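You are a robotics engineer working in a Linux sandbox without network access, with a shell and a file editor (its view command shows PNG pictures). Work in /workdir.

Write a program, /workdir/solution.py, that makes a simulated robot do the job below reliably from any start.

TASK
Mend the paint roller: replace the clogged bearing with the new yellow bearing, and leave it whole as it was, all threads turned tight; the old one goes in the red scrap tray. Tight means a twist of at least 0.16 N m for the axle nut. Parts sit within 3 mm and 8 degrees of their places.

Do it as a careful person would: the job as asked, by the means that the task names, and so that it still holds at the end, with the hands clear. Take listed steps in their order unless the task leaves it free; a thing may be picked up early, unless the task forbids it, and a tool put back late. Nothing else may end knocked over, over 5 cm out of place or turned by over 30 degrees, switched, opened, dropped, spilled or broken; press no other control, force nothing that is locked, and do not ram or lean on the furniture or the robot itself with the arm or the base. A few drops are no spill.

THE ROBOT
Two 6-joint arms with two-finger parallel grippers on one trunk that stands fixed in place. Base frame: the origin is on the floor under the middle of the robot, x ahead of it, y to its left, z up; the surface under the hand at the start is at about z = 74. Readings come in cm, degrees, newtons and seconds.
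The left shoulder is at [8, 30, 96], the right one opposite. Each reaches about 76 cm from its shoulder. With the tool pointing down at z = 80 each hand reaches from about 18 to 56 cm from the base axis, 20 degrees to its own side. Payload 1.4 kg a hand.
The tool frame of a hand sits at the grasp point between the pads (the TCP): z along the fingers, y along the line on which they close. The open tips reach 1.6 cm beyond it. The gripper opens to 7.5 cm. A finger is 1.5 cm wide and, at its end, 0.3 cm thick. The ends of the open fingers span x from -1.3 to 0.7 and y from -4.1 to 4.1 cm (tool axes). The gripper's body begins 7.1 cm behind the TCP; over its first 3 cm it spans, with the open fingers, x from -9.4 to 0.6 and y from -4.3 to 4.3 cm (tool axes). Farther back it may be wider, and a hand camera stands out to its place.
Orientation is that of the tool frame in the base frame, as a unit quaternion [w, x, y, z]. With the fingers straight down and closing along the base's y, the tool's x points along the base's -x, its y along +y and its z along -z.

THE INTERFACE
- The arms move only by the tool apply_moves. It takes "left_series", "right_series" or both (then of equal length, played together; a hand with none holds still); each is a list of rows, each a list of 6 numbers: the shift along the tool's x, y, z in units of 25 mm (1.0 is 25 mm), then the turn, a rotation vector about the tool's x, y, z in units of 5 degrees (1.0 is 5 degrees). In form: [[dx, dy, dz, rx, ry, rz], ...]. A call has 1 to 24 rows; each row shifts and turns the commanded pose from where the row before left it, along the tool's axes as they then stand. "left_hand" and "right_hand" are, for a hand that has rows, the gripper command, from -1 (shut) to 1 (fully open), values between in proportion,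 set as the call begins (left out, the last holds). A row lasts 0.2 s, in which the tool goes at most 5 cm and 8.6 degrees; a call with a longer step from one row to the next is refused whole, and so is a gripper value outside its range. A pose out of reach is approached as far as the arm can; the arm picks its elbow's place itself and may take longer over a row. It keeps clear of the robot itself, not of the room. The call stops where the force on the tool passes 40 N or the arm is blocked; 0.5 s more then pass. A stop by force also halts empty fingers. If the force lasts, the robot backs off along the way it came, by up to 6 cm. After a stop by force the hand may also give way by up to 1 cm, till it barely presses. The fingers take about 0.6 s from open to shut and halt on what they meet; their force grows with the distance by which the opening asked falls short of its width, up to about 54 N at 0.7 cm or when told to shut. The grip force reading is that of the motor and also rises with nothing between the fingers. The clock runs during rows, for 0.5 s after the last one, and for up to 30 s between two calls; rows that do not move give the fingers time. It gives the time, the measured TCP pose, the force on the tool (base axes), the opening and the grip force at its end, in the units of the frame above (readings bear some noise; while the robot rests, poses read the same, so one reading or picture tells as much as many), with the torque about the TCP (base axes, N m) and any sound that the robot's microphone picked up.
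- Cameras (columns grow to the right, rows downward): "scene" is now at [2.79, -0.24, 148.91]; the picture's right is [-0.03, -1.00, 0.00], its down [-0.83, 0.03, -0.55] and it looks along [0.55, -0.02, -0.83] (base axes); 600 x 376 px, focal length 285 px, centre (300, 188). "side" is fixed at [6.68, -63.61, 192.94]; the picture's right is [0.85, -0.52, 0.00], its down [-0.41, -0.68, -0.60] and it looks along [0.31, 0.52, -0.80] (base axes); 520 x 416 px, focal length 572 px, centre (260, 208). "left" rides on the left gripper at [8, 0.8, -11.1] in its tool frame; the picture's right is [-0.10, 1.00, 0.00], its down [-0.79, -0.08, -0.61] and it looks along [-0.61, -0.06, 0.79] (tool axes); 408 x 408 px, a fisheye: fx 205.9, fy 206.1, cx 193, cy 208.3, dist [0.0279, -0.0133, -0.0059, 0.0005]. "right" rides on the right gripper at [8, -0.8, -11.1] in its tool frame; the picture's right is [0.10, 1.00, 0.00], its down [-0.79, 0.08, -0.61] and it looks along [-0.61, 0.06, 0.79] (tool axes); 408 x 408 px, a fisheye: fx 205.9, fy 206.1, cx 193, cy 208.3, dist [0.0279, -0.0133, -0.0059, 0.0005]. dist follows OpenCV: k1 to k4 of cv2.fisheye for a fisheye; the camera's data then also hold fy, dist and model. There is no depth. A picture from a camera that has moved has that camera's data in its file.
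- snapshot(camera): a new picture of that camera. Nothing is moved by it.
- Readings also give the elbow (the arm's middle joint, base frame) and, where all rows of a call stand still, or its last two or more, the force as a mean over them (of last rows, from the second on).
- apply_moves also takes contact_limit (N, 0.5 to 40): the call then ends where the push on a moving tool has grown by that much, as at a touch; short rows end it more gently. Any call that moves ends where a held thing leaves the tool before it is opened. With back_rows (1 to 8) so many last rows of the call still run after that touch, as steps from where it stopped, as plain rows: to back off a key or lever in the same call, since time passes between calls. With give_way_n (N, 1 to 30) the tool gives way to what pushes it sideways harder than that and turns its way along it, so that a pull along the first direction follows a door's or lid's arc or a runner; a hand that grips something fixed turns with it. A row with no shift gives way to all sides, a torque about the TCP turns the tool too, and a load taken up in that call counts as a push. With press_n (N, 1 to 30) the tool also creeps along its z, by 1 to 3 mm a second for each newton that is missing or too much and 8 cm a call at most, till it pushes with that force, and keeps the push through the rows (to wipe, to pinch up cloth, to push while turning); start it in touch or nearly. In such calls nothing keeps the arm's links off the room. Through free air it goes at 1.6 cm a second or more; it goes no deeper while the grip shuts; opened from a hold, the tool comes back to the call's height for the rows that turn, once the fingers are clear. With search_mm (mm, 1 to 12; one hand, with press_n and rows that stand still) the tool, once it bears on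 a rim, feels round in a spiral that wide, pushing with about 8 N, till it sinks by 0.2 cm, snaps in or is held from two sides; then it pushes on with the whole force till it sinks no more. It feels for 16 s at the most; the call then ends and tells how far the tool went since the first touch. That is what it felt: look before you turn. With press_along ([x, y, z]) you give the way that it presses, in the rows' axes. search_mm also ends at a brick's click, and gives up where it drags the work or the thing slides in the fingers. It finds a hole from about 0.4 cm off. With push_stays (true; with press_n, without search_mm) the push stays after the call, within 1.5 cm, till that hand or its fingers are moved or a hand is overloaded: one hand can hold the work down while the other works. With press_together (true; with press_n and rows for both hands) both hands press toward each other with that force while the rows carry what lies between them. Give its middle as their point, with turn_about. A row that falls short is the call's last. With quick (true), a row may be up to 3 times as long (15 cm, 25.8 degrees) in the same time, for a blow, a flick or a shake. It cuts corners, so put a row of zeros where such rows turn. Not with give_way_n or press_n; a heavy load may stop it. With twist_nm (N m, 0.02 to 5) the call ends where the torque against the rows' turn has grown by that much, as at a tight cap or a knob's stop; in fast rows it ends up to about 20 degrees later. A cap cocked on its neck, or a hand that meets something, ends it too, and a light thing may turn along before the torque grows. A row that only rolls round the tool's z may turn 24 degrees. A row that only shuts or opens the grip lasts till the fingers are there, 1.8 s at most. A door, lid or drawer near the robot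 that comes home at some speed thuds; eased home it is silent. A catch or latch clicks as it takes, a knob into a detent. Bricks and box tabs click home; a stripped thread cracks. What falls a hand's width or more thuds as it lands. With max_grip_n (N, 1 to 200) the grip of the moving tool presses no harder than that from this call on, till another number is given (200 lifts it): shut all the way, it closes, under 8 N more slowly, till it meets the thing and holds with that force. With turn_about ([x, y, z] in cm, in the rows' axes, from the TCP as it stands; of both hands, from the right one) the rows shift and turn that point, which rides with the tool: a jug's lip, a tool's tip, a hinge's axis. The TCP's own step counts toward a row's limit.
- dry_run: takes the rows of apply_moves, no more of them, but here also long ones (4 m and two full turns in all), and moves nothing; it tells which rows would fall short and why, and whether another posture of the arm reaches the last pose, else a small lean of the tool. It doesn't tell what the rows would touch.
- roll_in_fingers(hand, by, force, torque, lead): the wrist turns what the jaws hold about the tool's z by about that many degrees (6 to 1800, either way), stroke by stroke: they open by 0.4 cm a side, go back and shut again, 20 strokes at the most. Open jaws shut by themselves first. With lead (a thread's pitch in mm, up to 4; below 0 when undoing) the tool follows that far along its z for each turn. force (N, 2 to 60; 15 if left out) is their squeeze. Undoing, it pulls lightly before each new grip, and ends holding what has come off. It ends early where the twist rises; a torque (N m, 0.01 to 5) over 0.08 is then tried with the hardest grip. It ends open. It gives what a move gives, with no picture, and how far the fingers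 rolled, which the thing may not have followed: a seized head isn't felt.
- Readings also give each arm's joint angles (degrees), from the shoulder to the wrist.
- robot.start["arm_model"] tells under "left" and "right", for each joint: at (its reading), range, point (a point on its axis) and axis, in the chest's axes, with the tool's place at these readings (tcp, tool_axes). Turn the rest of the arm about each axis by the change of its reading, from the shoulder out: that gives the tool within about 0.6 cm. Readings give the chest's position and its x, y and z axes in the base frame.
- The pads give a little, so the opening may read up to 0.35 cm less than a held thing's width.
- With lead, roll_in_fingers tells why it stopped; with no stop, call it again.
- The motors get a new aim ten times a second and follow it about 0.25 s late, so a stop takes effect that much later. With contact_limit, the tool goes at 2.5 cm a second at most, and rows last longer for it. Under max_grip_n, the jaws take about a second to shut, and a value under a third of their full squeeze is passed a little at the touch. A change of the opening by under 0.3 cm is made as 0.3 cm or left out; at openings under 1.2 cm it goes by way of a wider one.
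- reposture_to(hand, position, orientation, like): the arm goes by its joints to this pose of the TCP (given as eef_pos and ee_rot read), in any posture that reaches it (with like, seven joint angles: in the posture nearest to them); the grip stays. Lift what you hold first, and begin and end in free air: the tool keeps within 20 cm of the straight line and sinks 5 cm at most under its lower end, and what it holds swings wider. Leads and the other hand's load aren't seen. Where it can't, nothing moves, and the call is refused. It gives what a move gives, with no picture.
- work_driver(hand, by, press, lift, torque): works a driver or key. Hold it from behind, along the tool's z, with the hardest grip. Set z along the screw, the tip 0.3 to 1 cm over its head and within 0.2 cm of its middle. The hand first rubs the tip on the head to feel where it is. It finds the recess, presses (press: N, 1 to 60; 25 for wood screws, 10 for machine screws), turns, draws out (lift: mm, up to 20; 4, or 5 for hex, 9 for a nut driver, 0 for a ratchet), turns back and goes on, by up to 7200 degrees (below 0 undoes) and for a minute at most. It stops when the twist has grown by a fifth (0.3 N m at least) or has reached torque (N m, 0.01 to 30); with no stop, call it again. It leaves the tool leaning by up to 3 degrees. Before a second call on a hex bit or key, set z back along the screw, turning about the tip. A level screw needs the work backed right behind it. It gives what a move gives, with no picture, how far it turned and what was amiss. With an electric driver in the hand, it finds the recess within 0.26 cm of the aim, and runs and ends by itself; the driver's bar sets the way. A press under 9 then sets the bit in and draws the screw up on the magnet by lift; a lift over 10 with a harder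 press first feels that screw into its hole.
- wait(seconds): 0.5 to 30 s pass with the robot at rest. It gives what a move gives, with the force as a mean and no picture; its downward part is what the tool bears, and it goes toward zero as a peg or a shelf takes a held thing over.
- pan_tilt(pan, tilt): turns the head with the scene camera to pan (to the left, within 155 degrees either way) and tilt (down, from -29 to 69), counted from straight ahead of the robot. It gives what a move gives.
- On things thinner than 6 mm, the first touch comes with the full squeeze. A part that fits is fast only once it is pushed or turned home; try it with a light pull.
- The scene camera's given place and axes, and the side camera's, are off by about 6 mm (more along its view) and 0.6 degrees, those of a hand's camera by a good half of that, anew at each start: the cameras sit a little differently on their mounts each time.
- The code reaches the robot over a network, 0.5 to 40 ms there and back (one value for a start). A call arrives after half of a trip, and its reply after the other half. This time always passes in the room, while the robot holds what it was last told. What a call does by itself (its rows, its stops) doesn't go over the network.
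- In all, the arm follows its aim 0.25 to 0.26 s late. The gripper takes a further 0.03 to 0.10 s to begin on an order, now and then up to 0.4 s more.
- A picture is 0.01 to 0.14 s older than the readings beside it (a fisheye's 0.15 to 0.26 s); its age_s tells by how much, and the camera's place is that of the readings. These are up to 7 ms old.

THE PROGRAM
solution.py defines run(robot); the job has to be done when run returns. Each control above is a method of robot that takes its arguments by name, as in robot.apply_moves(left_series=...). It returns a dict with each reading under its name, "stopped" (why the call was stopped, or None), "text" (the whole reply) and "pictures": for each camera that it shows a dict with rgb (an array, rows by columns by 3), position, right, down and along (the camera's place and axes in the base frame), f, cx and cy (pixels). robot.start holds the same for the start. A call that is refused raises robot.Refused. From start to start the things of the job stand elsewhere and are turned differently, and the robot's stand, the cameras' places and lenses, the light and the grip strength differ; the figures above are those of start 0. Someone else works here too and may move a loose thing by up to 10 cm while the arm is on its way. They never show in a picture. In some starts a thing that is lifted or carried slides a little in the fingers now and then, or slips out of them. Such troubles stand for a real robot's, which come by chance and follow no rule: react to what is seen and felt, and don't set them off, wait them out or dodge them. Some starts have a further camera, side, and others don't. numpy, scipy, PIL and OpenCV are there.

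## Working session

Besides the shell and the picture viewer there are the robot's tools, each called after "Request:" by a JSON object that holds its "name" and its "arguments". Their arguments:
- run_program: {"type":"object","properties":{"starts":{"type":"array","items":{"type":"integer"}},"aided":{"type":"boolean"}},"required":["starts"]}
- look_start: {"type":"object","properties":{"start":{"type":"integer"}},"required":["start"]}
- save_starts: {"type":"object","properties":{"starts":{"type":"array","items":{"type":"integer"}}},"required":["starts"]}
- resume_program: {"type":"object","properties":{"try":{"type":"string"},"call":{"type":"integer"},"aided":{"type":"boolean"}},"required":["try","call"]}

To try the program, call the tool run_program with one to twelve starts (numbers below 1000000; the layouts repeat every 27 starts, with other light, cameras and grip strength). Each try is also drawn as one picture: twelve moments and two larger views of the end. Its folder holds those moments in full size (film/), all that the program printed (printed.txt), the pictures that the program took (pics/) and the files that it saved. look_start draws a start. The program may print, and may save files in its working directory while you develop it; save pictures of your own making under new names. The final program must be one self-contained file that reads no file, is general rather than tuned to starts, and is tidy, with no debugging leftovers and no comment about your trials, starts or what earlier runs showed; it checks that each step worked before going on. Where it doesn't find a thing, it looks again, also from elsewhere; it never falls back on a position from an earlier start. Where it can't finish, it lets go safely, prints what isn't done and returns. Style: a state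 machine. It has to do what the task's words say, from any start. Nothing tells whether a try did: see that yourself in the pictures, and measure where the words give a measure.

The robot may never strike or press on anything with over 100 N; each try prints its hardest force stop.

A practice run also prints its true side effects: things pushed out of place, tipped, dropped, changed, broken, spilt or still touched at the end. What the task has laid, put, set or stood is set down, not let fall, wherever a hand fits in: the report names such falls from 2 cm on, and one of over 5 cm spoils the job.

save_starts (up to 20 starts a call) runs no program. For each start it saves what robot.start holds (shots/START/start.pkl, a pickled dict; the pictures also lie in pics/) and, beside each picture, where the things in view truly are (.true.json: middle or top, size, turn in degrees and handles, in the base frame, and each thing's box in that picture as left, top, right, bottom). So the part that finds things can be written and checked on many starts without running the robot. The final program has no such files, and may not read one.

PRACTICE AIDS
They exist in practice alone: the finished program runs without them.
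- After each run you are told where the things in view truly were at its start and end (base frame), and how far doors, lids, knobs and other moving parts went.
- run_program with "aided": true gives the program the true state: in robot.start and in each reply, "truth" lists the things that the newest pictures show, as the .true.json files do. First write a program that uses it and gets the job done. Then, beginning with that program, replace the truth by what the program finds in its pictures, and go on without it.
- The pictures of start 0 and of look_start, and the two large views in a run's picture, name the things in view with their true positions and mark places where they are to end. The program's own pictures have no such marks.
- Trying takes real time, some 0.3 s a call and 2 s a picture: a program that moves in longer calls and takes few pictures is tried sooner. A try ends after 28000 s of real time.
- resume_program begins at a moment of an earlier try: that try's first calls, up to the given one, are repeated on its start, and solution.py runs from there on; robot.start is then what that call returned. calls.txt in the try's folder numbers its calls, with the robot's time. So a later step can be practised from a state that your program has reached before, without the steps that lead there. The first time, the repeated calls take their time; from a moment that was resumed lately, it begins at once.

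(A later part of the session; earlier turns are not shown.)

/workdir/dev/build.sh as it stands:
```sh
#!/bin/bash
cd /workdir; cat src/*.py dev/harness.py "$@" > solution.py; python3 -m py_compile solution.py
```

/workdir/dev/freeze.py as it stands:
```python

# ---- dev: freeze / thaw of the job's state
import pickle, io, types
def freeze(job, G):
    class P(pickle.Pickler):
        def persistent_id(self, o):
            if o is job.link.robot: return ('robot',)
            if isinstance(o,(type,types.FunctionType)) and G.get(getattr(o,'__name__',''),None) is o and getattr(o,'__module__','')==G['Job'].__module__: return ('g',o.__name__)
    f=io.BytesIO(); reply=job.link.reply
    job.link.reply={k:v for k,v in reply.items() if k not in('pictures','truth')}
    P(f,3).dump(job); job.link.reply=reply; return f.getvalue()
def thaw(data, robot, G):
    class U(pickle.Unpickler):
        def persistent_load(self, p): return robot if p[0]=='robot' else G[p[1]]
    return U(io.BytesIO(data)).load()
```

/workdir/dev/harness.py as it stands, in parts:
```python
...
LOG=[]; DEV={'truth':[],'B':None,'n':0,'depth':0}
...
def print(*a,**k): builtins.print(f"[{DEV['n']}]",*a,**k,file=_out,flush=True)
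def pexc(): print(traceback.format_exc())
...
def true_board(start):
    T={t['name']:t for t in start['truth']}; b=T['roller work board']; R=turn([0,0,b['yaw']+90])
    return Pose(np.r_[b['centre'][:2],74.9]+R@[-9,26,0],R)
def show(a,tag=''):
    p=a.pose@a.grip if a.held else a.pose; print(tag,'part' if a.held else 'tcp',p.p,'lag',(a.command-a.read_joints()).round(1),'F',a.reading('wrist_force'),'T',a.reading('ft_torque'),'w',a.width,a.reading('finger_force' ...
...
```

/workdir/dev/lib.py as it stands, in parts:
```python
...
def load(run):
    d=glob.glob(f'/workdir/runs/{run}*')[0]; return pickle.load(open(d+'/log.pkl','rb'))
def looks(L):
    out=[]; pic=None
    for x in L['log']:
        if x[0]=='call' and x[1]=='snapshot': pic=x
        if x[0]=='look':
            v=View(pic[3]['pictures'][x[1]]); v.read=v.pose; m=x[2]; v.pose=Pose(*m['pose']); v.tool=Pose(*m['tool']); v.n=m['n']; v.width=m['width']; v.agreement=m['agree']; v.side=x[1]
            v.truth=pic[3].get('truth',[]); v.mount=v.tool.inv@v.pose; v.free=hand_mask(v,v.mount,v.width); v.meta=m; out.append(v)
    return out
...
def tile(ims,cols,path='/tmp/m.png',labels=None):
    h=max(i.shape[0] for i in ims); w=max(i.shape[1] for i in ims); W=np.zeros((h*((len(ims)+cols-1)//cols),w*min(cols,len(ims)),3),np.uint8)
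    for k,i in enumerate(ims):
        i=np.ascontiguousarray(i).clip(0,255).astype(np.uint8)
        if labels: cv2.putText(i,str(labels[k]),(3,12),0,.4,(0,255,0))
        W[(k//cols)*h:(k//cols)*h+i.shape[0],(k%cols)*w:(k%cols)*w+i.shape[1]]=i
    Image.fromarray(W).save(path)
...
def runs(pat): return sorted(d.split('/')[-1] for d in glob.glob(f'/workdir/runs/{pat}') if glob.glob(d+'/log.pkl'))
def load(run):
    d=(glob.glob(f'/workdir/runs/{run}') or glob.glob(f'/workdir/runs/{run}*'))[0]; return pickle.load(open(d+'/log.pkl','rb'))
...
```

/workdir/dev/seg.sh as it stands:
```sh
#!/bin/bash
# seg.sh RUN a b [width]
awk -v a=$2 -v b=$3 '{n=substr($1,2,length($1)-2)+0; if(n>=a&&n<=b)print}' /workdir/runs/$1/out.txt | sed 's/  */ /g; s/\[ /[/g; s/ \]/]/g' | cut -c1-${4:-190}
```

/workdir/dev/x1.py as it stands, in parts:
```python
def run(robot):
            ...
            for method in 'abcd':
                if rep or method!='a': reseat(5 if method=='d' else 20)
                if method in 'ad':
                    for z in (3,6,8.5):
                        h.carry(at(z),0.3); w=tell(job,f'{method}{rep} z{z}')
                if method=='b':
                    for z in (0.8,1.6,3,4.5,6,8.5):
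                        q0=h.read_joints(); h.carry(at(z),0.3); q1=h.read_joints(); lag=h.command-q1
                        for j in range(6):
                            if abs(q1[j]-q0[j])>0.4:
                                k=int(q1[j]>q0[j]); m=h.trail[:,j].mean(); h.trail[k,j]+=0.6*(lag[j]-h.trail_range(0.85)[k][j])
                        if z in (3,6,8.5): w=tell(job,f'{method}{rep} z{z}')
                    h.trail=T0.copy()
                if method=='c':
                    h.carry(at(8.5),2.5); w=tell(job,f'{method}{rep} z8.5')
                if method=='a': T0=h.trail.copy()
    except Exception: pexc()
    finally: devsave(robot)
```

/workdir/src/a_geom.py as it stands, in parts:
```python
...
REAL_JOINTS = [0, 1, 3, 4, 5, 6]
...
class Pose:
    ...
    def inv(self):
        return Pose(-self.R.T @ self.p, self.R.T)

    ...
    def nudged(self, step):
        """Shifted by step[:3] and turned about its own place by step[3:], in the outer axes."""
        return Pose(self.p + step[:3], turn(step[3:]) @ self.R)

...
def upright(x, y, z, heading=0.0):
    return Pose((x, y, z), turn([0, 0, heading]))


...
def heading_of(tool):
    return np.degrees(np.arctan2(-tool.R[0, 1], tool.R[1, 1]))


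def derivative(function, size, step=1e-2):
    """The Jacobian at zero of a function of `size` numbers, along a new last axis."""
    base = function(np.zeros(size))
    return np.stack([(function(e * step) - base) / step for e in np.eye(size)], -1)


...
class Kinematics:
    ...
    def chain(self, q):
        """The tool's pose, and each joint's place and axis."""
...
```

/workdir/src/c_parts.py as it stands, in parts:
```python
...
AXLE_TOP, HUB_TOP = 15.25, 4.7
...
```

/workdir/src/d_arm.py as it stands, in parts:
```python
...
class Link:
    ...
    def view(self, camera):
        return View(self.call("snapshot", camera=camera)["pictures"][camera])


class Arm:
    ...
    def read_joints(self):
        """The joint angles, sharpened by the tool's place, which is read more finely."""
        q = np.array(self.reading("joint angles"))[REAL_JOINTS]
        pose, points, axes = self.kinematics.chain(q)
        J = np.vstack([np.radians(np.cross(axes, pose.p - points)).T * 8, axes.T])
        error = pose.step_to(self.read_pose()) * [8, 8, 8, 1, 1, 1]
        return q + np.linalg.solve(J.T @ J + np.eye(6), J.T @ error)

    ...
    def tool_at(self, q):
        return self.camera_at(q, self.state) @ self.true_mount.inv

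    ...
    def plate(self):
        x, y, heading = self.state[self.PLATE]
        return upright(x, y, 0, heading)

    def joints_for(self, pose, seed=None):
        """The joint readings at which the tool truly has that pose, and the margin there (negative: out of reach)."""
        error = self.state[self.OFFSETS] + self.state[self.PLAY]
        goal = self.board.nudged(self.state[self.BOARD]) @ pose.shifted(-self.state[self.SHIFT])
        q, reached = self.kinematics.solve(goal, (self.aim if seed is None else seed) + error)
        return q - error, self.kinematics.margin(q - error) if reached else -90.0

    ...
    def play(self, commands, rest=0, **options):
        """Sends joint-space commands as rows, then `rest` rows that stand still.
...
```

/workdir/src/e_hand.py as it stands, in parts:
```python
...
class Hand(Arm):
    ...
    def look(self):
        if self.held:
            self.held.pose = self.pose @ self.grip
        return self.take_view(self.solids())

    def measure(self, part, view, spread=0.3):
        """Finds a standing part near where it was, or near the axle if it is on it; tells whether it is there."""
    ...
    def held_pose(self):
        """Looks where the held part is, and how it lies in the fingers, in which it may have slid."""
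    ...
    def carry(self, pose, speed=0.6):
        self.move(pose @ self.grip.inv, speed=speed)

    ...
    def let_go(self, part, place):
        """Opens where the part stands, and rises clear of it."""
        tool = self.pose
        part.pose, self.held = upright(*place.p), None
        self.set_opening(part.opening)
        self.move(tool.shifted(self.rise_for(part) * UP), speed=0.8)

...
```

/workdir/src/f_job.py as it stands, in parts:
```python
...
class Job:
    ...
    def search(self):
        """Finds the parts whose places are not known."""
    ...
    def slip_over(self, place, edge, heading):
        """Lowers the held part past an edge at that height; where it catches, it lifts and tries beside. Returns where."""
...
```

```bash
cd /workdir && cat > /tmp/k.py <<'E'
exec(open('/workdir/dev/lib.py').read())
import re
for r in ('027_start23','027_start39','027_start16','027_start24'):
    L=load(r); calls=[x for x in L['log'] if x[0]=='call']; side='right' if '39' in r else 'left'; K=Kinematics(L['start'],side); X=[];Y=[]
    for l in open(f'runs/{r}/out.txt'):
        m=re.match(r'\[(\d+)\].*after (carry|tap|shut).*lag \[(.*?)\]',l)
        if not m: continue
        n=int(m.group(1)); rep=calls[n-1][3]
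        if calls[n-1][1]!='apply_moves': continue
        q=np.array(rep[side+'_joint angles'])[REAL_JOINTS]; p,pts,ax=K.chain(q)
        F,T=np.array(rep[side+'_wrist_force']),np.array(rep[side+'_ft_torque'])
        tau=np.cross(ax,(p.p-pts)/100)@F+ax@T
        X.append(np.array(m.group(3).split(),float)); Y.append(-tau)
    X,Y=np.array(X),np.array(Y)
    print(r,len(X),[ '%.2f+-%.2f(%.2f)'%(*(lambda c:(c[0],np.std(Y[:,j]-np.polyval(c,X[:,j])),c[1]))(np.polyfit(X[:,j],Y[:,j],1)),) for j in range(6)])
E
python3 /tmp/k.py
```

```text
027_start23 53 ['0.66+-0.35(0.09)', '0.55+-0.85(0.19)', '1.04+-1.11(0.05)', '-0.24+-0.90(-0.06)', '0.11+-0.11(-0.02)', '0.03+-0.13(-0.01)']
027_start39 55 ['-0.02+-0.25(-0.09)', '0.42+-0.72(0.17)', '1.46+-1.06(0.24)', '-0.16+-0.86(0.06)', '0.10+-0.11(0.03)', '0.01+-0.13(-0.02)']
027_start16 80 ['0.30+-0.26(-0.05)', '0.16+-0.77(0.10)', '0.90+-0.98(-0.10)', '-0.33+-0.82(-0.08)', '0.06+-0.09(0.00)', '0.07+-0.11(0.02)']
027_start24 47 ['0.88+-0.28(-0.02)', '0.52+-0.52(0.03)', '0.72+-0.76(0.00)', '-0.14+-0.59(-0.08)', '0.05+-0.11(-0.00)', '0.03+-0.09(0.01)']
```

```bash
cd /workdir && python3 - <<'E'
s=open('/tmp/k.py').read()
s=s.replace("tau=np.cross(ax,(p.p-pts)/100)@F+ax@T","tau=np.array([np.cross(ax,(p.p-pts)/100)@F,ax@T])")
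s=s[:s.index("    print(r,len(X)")]+"""    o=[]
    for j in range(6):
        A=np.c_[Y[:,:,j],np.ones(len(Y))]; c=np.linalg.lstsq(A,X[:,j],rcond=None)[0]; o.append('%.2f %.2f +-%.2f'%(c[0],c[1],np.std(X[:,j]-A@c)))
    print(r,' | '.join(o))
print(ax.round(2),pts.round(1),p.p)
"""
open('/tmp/k.py','w').write(s)
E
python3 /tmp/k.py
```

```text
027_start23 0.09 -0.14 +-0.14 | 0.24 0.13 +-0.57 | 0.15 -1.49 +-0.49 | 0.06 4.69 +-0.63 | 0.78 2.23 +-0.35 | 0.03 1.77 +-0.21
027_start39 0.02 0.89 +-0.19 | 0.40 0.49 +-0.70 | 0.20 -0.41 +-0.41 | -0.01 2.01 +-0.61 | 0.63 3.87 +-0.30 | -0.10 1.24 +-0.33
027_start16 0.07 -0.50 +-0.12 | 0.15 1.37 +-0.60 | 0.18 -0.22 +-0.46 | -0.03 2.08 +-0.51 | 0.28 3.59 +-0.26 | 0.21 1.22 +-0.24
027_start24 0.19 -0.86 +-0.13 | 0.37 -0.66 +-0.47 | 0.18 -1.12 +-0.44 | 0.08 3.61 +-0.46 | 0.16 6.05 +-0.28 | 0.05 3.24 +-0.22
[[ 0.    0.   -1.  ]
 [ 0.07  1.    0.  ]
 [ 0.07  1.    0.  ]
 [ 0.07  1.    0.  ]
 [ 0.95 -0.06  0.3 ]
 [-0.3  -0.08  0.95]] [[  6.   30.   91.9]
 [  8.   29.9  96. ]
 [ 20.   29.1 119.5]
 [ 44.7  27.4 114.9]
 [ 50.7  27.  109. ]
 [ 48.   27.5 104.5]] [47.98 30.03 90.89]
```

```bash
cd /workdir && cat > dev/resume.py <<'E'

def resumed(robot, name):
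    F=pickle.load(open(f'/workdir/frozen/{name}.pkl','rb'))
    job=thaw(F['job'],robot,globals()); DEV['B']=true_board(F['start']); DEV['n']=F['n']; DEV['start']=F['start']
    return job
def devsave(robot): pickle.dump({'start':DEV.get('start',robot.start),'log':LOG},open('log.pkl','wb'))
SEEN={}
def tell(job,tag,cams=None,keys=('sleeve','core','yellow')):
    T={}
    for cam in cams or (job.hand.side,'scene'):
        job.link.view(cam); T.update({t['name']:t for t in DEV['truth']})
        if all(any(k in n for n in T) for k in keys): break
    print('##',tag,' | '.join(f"{k} {DEV['B'].inv(t['centre'])[:2]} t{t['tilt']} y{t['yaw']} z{t['foot_top_z'][0]-74.9:.1f}" for k in keys for n,t in T.items() if k in n and 'centre' in t))
    SEEN.update(T); return {k:t for k in keys for n,t in SEEN.items() if k in n}
STIFF=np.array([1.4,1.4,1.4,.17,.17,.17])
def press(h,tip,force,twist=0):
    q=h.read_joints(); rise=derivative(lambda d:(h.tool_at(q+d)@tip).p[2],6)
    lead=-force*rise*.573/STIFF
    if twist: q=h.joints_for((h.tool_at(q)@tip).nudged([0,0,0,0,0,twist])@tip.inv,q)[0]
    h.play(np.linspace(h.command,q+h.trail.mean(0)+lead,7)[1:],3); h.aim=h.read_joints()
    show(h,'   press %d %d'%(force,twist))
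E
cat > dev/x3.py <<'E'

def run(robot):
    try:
        job=resumed(robot,'027_start23_439'); h=job.hand; b=job.bench; S=b.sleeve
        tell(job,'start'); place=h.plate.p[:2]
        job.slip_over(place,HUB_TOP,-13.0); tell(job,'tapped')
        for f in (4,8,12,16,20,25,30):
            press(h,h.grip,f); T=tell(job,'press %d'%f)
            if T['sleeve']['foot_top_z'][0]-74.9<3.6: break
        press(h,h.grip,0); tell(job,'eased'); h.held_pose()
        b.stack.append(S); h.let_go(S,upright(*place,S.seat)); h.measure(S,h.look()); tell(job,'released')
    except Exception: pexc()
    finally: devsave(robot)
E
dev/build.sh dev/freeze.py dev/resume.py dev/x3.py
```

```text
(no output)
```

Request:
{"name": "resume_program", "arguments": {"try": "027_start23", "call": 439, "aided": true}}

```text
start 23: the program ran to its end; ended at 745 s after 30 calls; force stops 0; side effects: none; picture: runs/028_start23/film.png
truly, at the start (base frame, cm): new yellow bearing middle [51.9, 3.9, 75.7], turned 60.0 degrees; short roller sleeve middle [48.0, 23.0, 83.3], turned -90.0 degrees; black end bearing middle [48.0, 23.0, 88.3], turned -90.0 degrees; axle nut middle [48.0, 23.0, 89.7], turned -90.0 degrees; clogged bearing middle [48.0, 23.0, 78.7], turned -90.0 degrees; roller scrap top [56.0, -28.5, 75.3], turned -90.0 degrees; red scrap tray middle [56.0, -28.5, 76.0], turned -90.0 degrees; clamped roller frame middle [55.7, 23.0, 82.6], turned -90.0 degrees; roller work board middle [57.0, -3.0, 74.4], turned -90.0 degrees; wax pot middle [79.7, 32.0, 77.1], turned -90.0 degrees; green touch-up pot middle [79.7, 24.0, 77.5], turned -90.0 degrees
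truly, at the end (base frame, cm): new yellow bearing middle [47.9, 23.0, 78.7], turned 79.0 degrees; orange roller core middle [47.9, 23.0, 83.4], turned -167.0 degrees; short roller sleeve middle [47.8, 22.9, 83.3], turned -166.0 degrees; black end bearing middle [42.9, 9.1, 75.4], turned -77.0 degrees; axle nut middle [49.9, 11.1, 75.6], turned -169.0 degrees; clogged bearing middle [43.9, 0.0, 75.7], turned -84.0 degrees; roller scrap top [56.0, -28.5, 75.3], turned -90.0 degrees; clamped roller frame middle [55.7, 23.0, 82.6], turned -90.0 degrees; roller work board middle [57.0, -3.0, 74.4], turned -90.0 degrees; green touch-up pot middle [79.7, 24.0, 77.5], turned -90.0 degrees; wax pot middle [79.7, 32.0, 77.1], turned -90.0 degrees; red scrap tray middle [56.0, -28.5, 76.0], turned -90.0 degrees; orange touch-up pot middle [89.7, 24.0, 77.5], turned -90.0 degrees; blue touch-up pot middle [89.7, 32.0, 77.5], turned -90.0 degrees
```

```bash
cd /workdir; d=$(ls -d runs/* | tail -1); echo $d; grep "##\|press\|Trace\|Error\|STOP\|tap" $d/out.txt | sed 's/  */ /g' | cut -c1-200
```

```text
runs/028_start23
[440] ## start sleeve [-0.3 0.3] t1 y-163.0 z5.7 | core [-0.3 0.5] t1 y-163.0 z5.7 | yellow [-0.1 0. ] t0 y81.0 z3.0
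[457] after tap part [-0.19 -0.07 3.92] lag [-0. 0.8 -0.3 0.1 -0.3 -0.1] F [-2.3, 0.8, 0.7] T [0.04, -0.05, 0.02] w 1.29 16.2
[457] = tap 3.97
[458] ## tapped sleeve [-0.1 0. ] t1 y-166.0 z4.0 | core [-0.1 0.1] t1 y-166.0 z4.0 | yellow [-0.1 0. ] t0 y79.0 z3.0
[459] press 4 0 part [-0.42 -0.05 3.51] lag [-0.1 0.8 0.2 1. 0.1 -0.1] F [0.9, 0.3, 0.9] T [-0.02, -0.05, -0.01] w 1.29 16.2
[460] ## press 4 sleeve [-0.2 0. ] t1 y-166.0 z3.6 | core [-0.1 0.1] t1 y-166.0 z3.6 | yellow [-0.1 0. ] t0 y79.0 z3.0
[461] press 0 0 part [-0.4 -0.02 3.48] lag [ 0. -0. -0.3 0.1 0. -0.1] F [-2.7, 0.6, -0.5] T [0.01, -0.04, 0.03] w 1.29 16.1
[462] ## eased sleeve [-0.2 0. ] t1 y-166.0 z3.6 | core [-0.1 0.1] t1 y-166.0 z3.5 | yellow [-0.1 0. ] t0 y79.0 z3.0
[469] ## released sleeve [-0.2 -0.1] t0 y-166.0 z3.5 | core [-0.1 0. ] t0 y-167.0 z3.5 | yellow [-0.1 0. ] t0 y79.0 z3.0
```

```bash
cd /workdir && python3 dev/replay.py 027_start23 471 504 && cat >> dev/resume.py <<'E'
def redo(robot,run,a,b):
    for x in pickle.load(open(f'/workdir/frozen/{run}_calls.pkl','rb'))[a:b]:
        if x[0]!='snapshot': r=getattr(robot,x[0])(**x[1])
    return r
E
python3 - <<'E'
import pickle
for r in('027_start23','027_start39','027_start24','027_start26'):
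    L=pickle.load(open(f'/workdir/runs/{r}/log.pkl','rb')); pickle.dump([(x[1],x[2]) for x in L['log'] if x[0]=='call'],open(f'/workdir/frozen/{r}_calls.pkl','wb'))
E
cat > dev/x3.py <<'E'

def run(robot):
    try:
        job=resumed(robot,'027_start23_471'); h=job.hand; b=job.bench; S=b.sleeve
        job.link.reply=redo(robot,'027_start23',439,471)
        tell(job,'start'); place=h.plate.p[:2]
        for f in (2,4,8,12,16,20,25,30):
            press(h,h.grip,f); T=tell(job,'press %d'%f)
            if T['sleeve']['foot_top_z'][0]-74.9<3.65: break
        press(h,h.grip,0); tell(job,'eased'); h.held_pose()
        h.carry(upright(*place,7,heading_of(h.pose)),.4); tell(job,'lifted')
    except Exception: pexc()
    finally: devsave(robot)
E
dev/build.sh dev/freeze.py dev/resume.py dev/x3.py
```

```text
frozen 471 before seat
frozen 504 before align
```

Request:
{"name": "resume_program", "arguments": {"try": "027_start23", "call": 439, "aided": true}}

```text
start 23: the program ran to its end; ended at 766 s after 46 calls; force stops 0; side effects: roller core is still touched; roller sleeve is still touched; picture: runs/029_start23/film.png
truly, at the start (base frame, cm): new yellow bearing middle [51.9, 3.9, 75.7], turned 60.0 degrees; short roller sleeve middle [48.0, 23.0, 83.3], turned -90.0 degrees; black end bearing middle [48.0, 23.0, 88.3], turned -90.0 degrees; axle nut middle [48.0, 23.0, 89.7], turned -90.0 degrees; clogged bearing middle [48.0, 23.0, 78.7], turned -90.0 degrees; roller scrap top [56.0, -28.5, 75.3], turned -90.0 degrees; red scrap tray middle [56.0, -28.5, 76.0], turned -90.0 degrees; clamped roller frame middle [55.7, 23.0, 82.6], turned -90.0 degrees; roller work board middle [57.0, -3.0, 74.4], turned -90.0 degrees;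 wax pot middle [79.7, 32.0, 77.1], turned -90.0 degrees; green touch-up pot middle [79.7, 24.0, 77.5], turned -90.0 degrees
truly, at the end (base frame, cm): new yellow bearing middle [48.0, 23.1, 82.0], turned 81.0 degrees; orange roller core middle [47.9, 23.2, 86.7], turned -162.0 degrees; short roller sleeve middle [47.9, 23.1, 86.7], turned -162.0 degrees; black end bearing middle [42.9, 9.1, 75.4], turned -77.0 degrees; axle nut middle [49.9, 11.1, 75.6], turned -169.0 degrees; clogged bearing middle [43.9, 0.0, 75.7], turned -84.0 degrees; roller scrap top [56.0, -28.5, 75.3], turned -90.0 degrees; clamped roller frame middle [55.7, 23.0, 82.6], turned -90.0 degrees; roller work board middle [57.0, -3.0, 74.4], turned -90.0 degrees; green touch-up pot middle [79.7, 24.0, 77.5], turned -90.0 degrees; wax pot middle [79.7, 32.0, 77.1], turned -90.0 degrees; red scrap tray middle [56.0, -28.5, 76.0], turned -90.0 degrees; orange touch-up pot middle [89.7, 24.0, 77.5], turned -90.0 degrees; blue touch-up pot middle [89.7, 32.0, 77.5], turned -90.0 degrees
```

```bash
cd /workdir; d=$(ls -d runs/* | tail -1); echo $d; grep "##\|press\|Trace\|Error\|STOP\|tap" $d/out.txt | sed 's/  */ /g' | cut -c1-200
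```

```text
runs/029_start23
[472] ## start sleeve [-0.1 0.1] t2 y-163.0 z4.2 | core [-0.1 0.2] t2 y-163.0 z4.2 | yellow [-0.1 0. ] t0 y80.0 z3.0
[473] press 2 0 part [-0.27 0.02 4.18] lag [-0. 0.7 0.1 0.4 0. -0.1] F [-1.3, 0.4, 0.0] T [-0.07, -0.03, -0.04] w 1.29 16.4
[474] ## press 2 sleeve [-0.1 0.1] t2 y-163.0 z4.2 | core [-0.1 0.2] t2 y-163.0 z4.2 | yellow [-0.1 0. ] t0 y80.0 z3.0
[475] press 4 0 part [-0.3 0.02 4.15] lag [-0. 1.1 0.6 0.8 0.2 -0.1] F [-3.0, -0.4, 2.0] T [-0.09, -0.08, -0.01] w 1.29 16.7
[476] ## press 4 sleeve [-0.1 0.1] t2 y-163.0 z4.2 | core [-0.1 0.2] t2 y-163.0 z4.2 | yellow [-0.1 0. ] t0 y80.0 z3.0
[477] press 8 0 part [-0.41 0.17 3.93] lag [-0.1 2.1 1.2 1.6 0.1 -0.2] F [-0.3, 0.8, 6.1] T [-0.18, -0.04, -0.02] w 1.29 16.7
[478] ## press 8 sleeve [-0.1 0.2] t2 y-163.0 z4.1 | core [-0.1 0.3] t2 y-163.0 z4.0 | yellow [-0.1 0. ] t0 y80.0 z3.0
[479] press 12 0 part [-0.55 0.47 3.68] lag [ 0.1 3.3 1.9 2.3 0.2 -0.2] F [-3.0, 1.9, 9.2] T [-0.24, -0.1, 0.0] w 1.29 16.0
[480] ## press 12 sleeve [-0.2 0.3] t2 y-162.0 z3.9 | core [-0.1 0.3] t3 y-162.0 z3.8 | yellow [-0.1 0. ] t0 y80.0 z3.0
[481] press 16 0 part [-0.89 0.92 3.01] lag [ 0.1 4. 2.4 2.9 0. -0.1] F [-1.6, 0.0, 10.9] T [-0.25, -0.08, 0.01] w 1.29 17.4
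[482] ## press 16 sleeve [-0.2 0.4] t5 y-162.0 z3.3 | core [-0.2 0.5] t5 y-162.0 z3.4 | yellow [0. 0.] t5 y81.0 z2.8
[483] press 0 0 part [-0.68 0.93 3.2 ] lag [ 0. 0.3 -0.2 0.2 0.1 -0. ] F [-4.3, -0.2, -0.7] T [0.04, -0.1, 0.01] w 1.29 16.6
[484] ## eased sleeve [-0.2 0.4] t5 y-162.0 z3.3 | core [-0.1 0.5] t5 y-162.0 z3.4 | yellow [0. 0.] t5 y81.0 z2.8
[488] ## lifted sleeve [-0.1 0.1] t1 y-162.0 z6.8 | core [-0.1 0.2] t1 y-162.0 z6.8 | yellow [0. 0.1] t0 y81.0 z6.3
```

```bash
cd /workdir && cat > /tmp/s.py <<'E'
exec(open('/workdir/dev/lib.py').read())
import re
for r in runs(sys.argv[1]):
    L=load(r); B=true_board(L['start']); txt=open(f'runs/{r}/out.txt').read(); calls=[x for x in L['log'] if x[0]=='call']; out=[]
    m=re.search(r'\[(\d+)\] +slip_over .* 4\.7 (\S+)',txt); a=int(m.group(1)); b=int(re.search(r'\[(\d+)\] (seat|recover)',txt[m.end():]).group(1))
    taps=[int(x) for x in re.findall(r'\[(\d+)\] +after tap',txt) if a<int(x)<=b]
    def at(n):
        T={t['name']:t for t in calls[n-1][3].get('truth',[])}; f=lambda k:'(%.1f %.1f z%.1f t%d)'%(*B.inv(T[k]['centre'])[:2],T[k]['foot_top_z'][0]-74.9,T[k]['tilt']) if k in T else '-'
        return 'S'+f('short roller sleeve')+' C'+f('orange roller core')
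    w=re.findall(r'after shut tcp \[.*? +(\S+) *\] lag.* w (1\.\d+)',txt)
    print(r[-7:],'h%.0f'%float(m.group(2)),w,*['\n      '+at(t-3)+' -> '+at(t) for t in taps])
E
python3 /tmp/s.py '027*'
```

```text
start16 h-5 [('14.08', '1.22'), ('10.59', '1.34')] 
      S(0.1 0.1 z5.1 t1) C(0.1 0.2 z5.1 t1) -> S(0.0 0.0 z4.2 t1) C(0.0 0.2 z4.1 t1)
start17 h-13 [('14.17', '1.24'), ('10.67', '1.24')] 
      S(0.1 0.0 z5.1 t1) C(0.2 0.1 z5.1 t1) -> S(-0.1 0.0 z4.0 t2) C(0.0 0.1 z4.0 t1)
start18 h-3 [('14.34', '1.31'), ('10.69', '1.31')] 
      S(0.1 0.0 z5.0 t1) C(0.0 0.2 z4.9 t1) -> S(0.0 0.0 z3.9 t1) C(0.0 0.2 z3.8 t1)
start19 h-4 [('14.22', '1.3'), ('10.64', '1.28')] 
      S(0.0 0.1 z5.2 t0) C(0.0 0.2 z5.1 t1) -> S(-0.2 0.1 z4.7 t1) C(-0.2 0.3 z4.7 t1) 
      S(0.0 0.1 z5.1 t0) C(0.0 0.3 z5.0 t1) -> S(-0.1 0.0 z4.1 t1) C(-0.1 0.2 z4.0 t1)
start20 h1 [('14.14', '1.3'), ('10.63', '1.3')] 
      S(0.2 0.0 z5.0 t0) C(0.2 0.1 z5.0 t0) -> S(0.0 0.0 z4.2 t0) C(0.0 0.1 z4.2 t0)
start21 h-15 [('14.06', '1.33'), ('10.62', '1.33')] 
      S(0.0 0.0 z5.0 t0) C(0.1 0.2 z5.0 t0) -> S(-0.1 0.0 z4.1 t1) C(0.0 0.2 z4.1 t1)
start22 h5 [('14.24', '1.22'), ('10.62', '1.3'), ('14.19', '1.3')] 
      S(0.2 -0.1 z5.1 t0) C(0.1 0.1 z5.1 t0) -> S(-0.1 -0.1 z4.0 t1) C(0.0 0.1 z4.0 t1)
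start23 h-10 [('15.51', '1.44'), ('14.18', '1.41'), ('10.65', '1.29')] 
      S(0.1 0.1 z5.1 t1) C(0.1 0.3 z5.1 t1) -> S(-0.1 0.1 z4.2 t2) C(-0.1 0.2 z4.2 t2)
start24 h-13 [('14.21', '1.31'), ('10.94', '1.22')] 
      S(-0.2 0.0 z4.9 t1) C(-0.1 0.1 z5.0 t1) -> S(-0.4 0.0 z4.7 t0) C(-0.4 0.1 z4.7 t0) 
      S(0.0 0.0 z5.1 t0) C(0.0 0.2 z5.1 t0) -> S(-0.2 0.0 z4.6 t1) C(-0.2 0.2 z4.7 t1) 
      S(-0.6 -0.3 z5.0 t2) C(-0.6 -0.1 z5.1 t1) -> S(-0.6 -0.2 z4.6 t1) C(-0.6 -0.1 z4.6 t1)
start25 h-16 [('14.08', '1.29'), ('10.61', '1.33')] 
      S(-0.1 0.0 z5.1 t1) C(-0.1 0.1 z5.0 t1) -> S(-0.2 0.0 z4.7 t2) C(-0.1 0.1 z4.6 t1) 
      S(-0.2 -0.1 z4.9 t1) C(-0.2 0.1 z4.9 t0) -> S(-0.2 -0.1 z4.2 t1) C(-0.1 0.0 z4.2 t0)
start26 h-10 [('14.05', '1.33'), ('10.57', '1.33')] 
      S(0.1 0.0 z5.1 t0) C(0.1 0.2 z5.1 t0) -> S(0.0 0.0 z4.2 t1) C(0.0 0.2 z4.1 t1)
start39 h72 [('14.25', '1.33'), ('10.71', '1.35')] 
      S(-0.1 0.0 z4.9 t0) C(-0.3 0.1 z4.8 t0) -> S(-0.1 -0.0 z4.3 t1) C(-0.3 -0.0 z4.2 t1)
```

```bash
cd /workdir && dev/seg.sh 027_start23 210 258 | grep -v "travel\|align" | cut -c1-150; python3 - <<'E'
exec(open('/workdir/dev/lib.py').read())
L=load('027_start24'); calls=[x for x in L['log'] if x[0]=='call']
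for n in range(421,432):
    x=calls[n-1]; r=x[3]
    if 'left_eef_pos' in r: print(n,x[1],r['left_eef_pos'],r['left_width'],r['left_wrist_force'],r['left_joint angles'])
V=[v for v in looks(L) if v.n in(420,431,434)]+[v for v in looks(load('027_start23')) if v.n in(409,423,426)]
tile([cv2.resize(v.rgb[130:330,90:310],None,fx=2,fy=2,interpolation=cv2.INTER_CUBIC) for v in V],3)
E
```

```text
[210] fit nut [1.77 -11.82 -0.01] tilt 0.0 moved [-0.01 0.04 -0.01] agree 0.86 col 0.91 | err [-0.13 0.08 0.04] tilt 0 foot 0.0
[210] take_off
[210] approach end bearing None 0.2
[215] fit end bearing [-0.14 0.06 12.88] tilt 0.2 moved [-0.1 0.03 -0.02] agree 0.83 col 1.00 | err [-0.14 0.06 0.03] tilt 0 foot 12.9
[219] fit end bearing [-0.12 0.06 12.87] tilt 0.2 moved [-0.08 0.04 -0.03] agree 0.69 col 1.00 | err [-0.12 0.06 0.02] tilt 0 foot 12.9
[221] settle 1 calls [0.17 -0.11 0.02] -> [0.04 0.01 -0.02] 0.3 deg
[221] = approach True
[222] STOPPED stopped in row 3 (left hand): the held thing left the tool; the commanded pose is now the measured one
[223] after shut tcp [-0.3 0.25 15.51] lag [-0.1 0.1 -0.1 0. -0.1 -0.] F [1.5, -0.9, -0.3] T [-0.02, 0.01, 0.03] w 1.44 0.2
[223] let_go end bearing [-0.12 0.06 12.9]
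[225] approach end bearing None 0.0
[229] fit end bearing [-0.18 0.04 12.89] tilt 0.1 moved [-0.14 0.02 -0.01] agree 0.80 col 1.00 | err [-0.18 0.04 0.04] tilt 0 foot 12.9
[233] fit end bearing [-0.15 0.04 12.87] tilt 0.2 moved [-0.11 0.02 -0.03] agree 0.68 col 1.00 | err [-0.15 0.04 0.02] tilt 0 foot 12.9
[237] settle 3 calls [0.01 -0. -0.23] -> [-0.07 -0.01 -0.06] 0.4 deg
[237] = approach True
[239] after shut tcp [-0.33 0.1 15.16] lag [-0.1 -0. -0.3 -0.5 -0. 0.] F [0.3, -0.5, -0.1] T [-0.05, 0.04, -0.01] w 4.25 16.3
[241] fit end bearing [-0.08 0.03 12.89] tilt 0.2 moved [0.08 -0.01 -0.01] agree 0.81 col 1.00 | err [-0.08 0.03 0.04] tilt 0 foot 12.9
[241] set_aside
[242] after carry part [0.05 0.1 16.67] lag [0.1 -0.6 -0.7 0.7 0.3 0.1] F [4.9, -1.4, -0.1] T [0.04, -0.01, 0.06] w 4.25 16.0
[244] fit end bearing [0.01 0.07 16.66] tilt 0.3 moved [-0.03 0. 0.02] agree 1.00 col 0.98 | err [-0.19 0.07 0.01] tilt 0 foot 16.6
[244] set_down [-5. -14. 0.]
[248] fit end bearing [-4.81 -13.48 2.45] tilt 1.0 moved [0.01 -0. 0.03] agree 0.94 col 1.00 | err [0.08 0.12 -0.] tilt 1 foot 2.4
[249] after carry part [-5.07 -13.87 0.7] lag [0.1 0.8 0.2 -0.7 -0.8 0.3] F [0.4, -0.1, 2.1] T [0.07, 0.03, -0.02] w 4.25 16.4
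[249] settle 0 calls [0.07 -0.13 -0.1] -> [0.07 -0.13 -0.1] 0.4 deg
[250] after carry part [-4.99 -13.83 -0.] lag [-0. 1. 0.4 -1. -0.8 0.] F [0.0, 0.3, 4.0] T [0.08, 0.03, -0.01] w 4.25 15.8
[252] fit end bearing [-4.97 -13.81 0.06] tilt 0.4 moved [-0.02 0. 0.02] agree 0.98 col 0.99 | err [0.13 0.09 0.01] tilt 1 foot 0.0
[252] let_go end bearing [-4.97 -13.81 0.]
[256] fit end bearing [-4.98 -13.81 0.02] tilt 0.2 moved [-0.01 0. 0.02] agree 0.93 col 0.99 | err [0.12 0.09 0.07] tilt 0 foot 0.0
[256] take_off
[256] approach sleeve None 0.0
421 apply_moves [56.43, 20.74, 86.93] 2.39 [-7.3, 1.5, -1.8] [12.0, 53.3, 0.0, 51.8, 58.1, 98.7, 14.9]
422 apply_moves [56.4, 20.8, 87.05] 2.39 [3.7, -0.8, 1.4] [12.0, 53.3, 0.0, 51.6, 58.3, 98.9, 14.9]
423 apply_moves [56.53, 20.81, 87.29] 2.39 [0.8, 0.5, 0.3] [12.0, 53.4, 0.0, 51.0, 58.7, 99.3, 14.9]
424 apply_moves [56.65, 20.84, 86.04] 2.39 [-0.6, -0.2, 1.3] [11.8, 53.3, 0.0, 54.0, 55.4, 98.5, 14.6]
425 apply_moves [56.75, 20.88, 85.71] 2.39 [-9.6, 2.2, -2.5] [11.7, 54.3, 0.0, 52.8, 56.0, 98.6, 14.6]
426 apply_moves [56.68, 20.75, 85.73] 2.39 [-5.1, 1.1, -1.0] [11.8, 54.3, 0.0, 52.8, 56.0, 98.6, 14.9]
427 apply_moves [56.58, 20.84, 85.57] 2.39 [-13.0, 2.3, -1.8] [11.8, 54.4, 0.0, 52.9, 56.2, 98.6, 14.7]
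428 apply_moves [56.69, 20.73, 85.8] 1.22 [-3.5, 1.2, -1.1] [11.9, 54.4, 0.0, 52.5, 56.3, 98.6, 14.7]
429 apply_moves [56.69, 20.73, 85.8] 1.22 [-3.4, 1.3, -0.5] [11.9, 54.4, 0.0, 52.5, 56.3, 98.6, 14.7]
430 wait [56.69, 20.73, 85.81] 1.22 [-3.7, 1.1, -1.3] [11.9, 54.4, 0.0, 52.5, 56.3, 98.6, 14.7]
```

View /tmp/m.png

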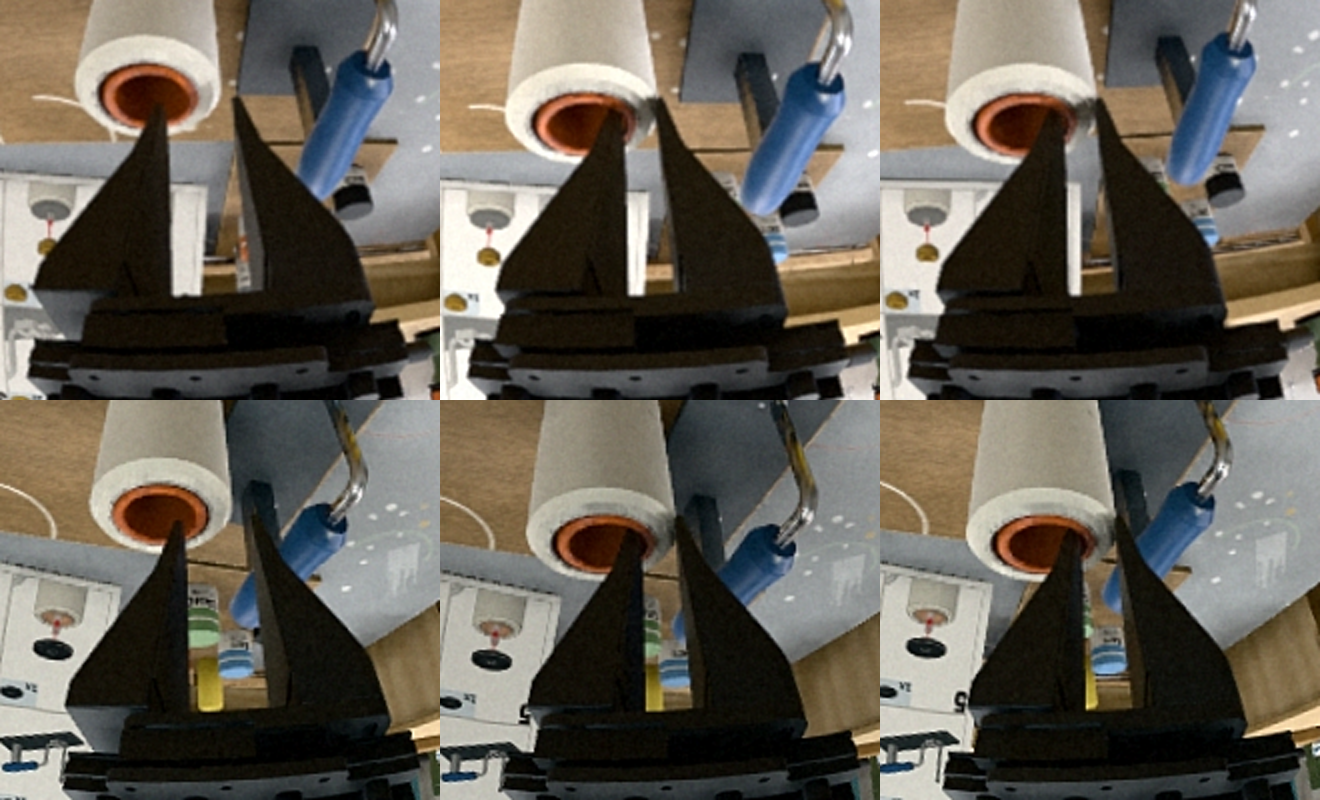

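```bash
cd /workdir && wc -l src/*.py && ls dev runs | head -80
```

```text
  290 src/a_geom.py
  141 src/b_board.py
  183 src/c_parts.py
  280 src/d_arm.py
  379 src/e_hand.py
  461 src/f_job.py
 1734 total
dev:
aided.py
base.py
build.sh
calls.py
cam.py
core_track.py
e1.py
e10.py
e11.py
e2.py
e3.py
e4.py
e5.py
e6.py
e7.py
e8.py
e9.py
fit0.py
freeze.py
harness.py
joints.py
kin.py
lag.py
lag2.py
lib.py
mock.py
mont.py
replay.py
resume.py
seg.sh
shape.py
strip.py
summ.sh
tints.py
x1.py
x2.py
x3.py

runs:
003_start3
004_start10
004_start3
005_start10
006_start10
007_start10
008_start10
009_start10
010_start10
011_start10
012_start10
013_start10
014_start10
015_start10
016_start10
017_start10
018_start10
019_start10
020_start10
021_start10
022_start0
022_start12
022_start2
023_start1
023_start11
023_start13
023_start14
023_start15
023_start3
023_start4
023_start5
023_start6
023_start7
023_start8
023_start9
024_start1
025_start1
026_start16
026_start17
026_start18
```

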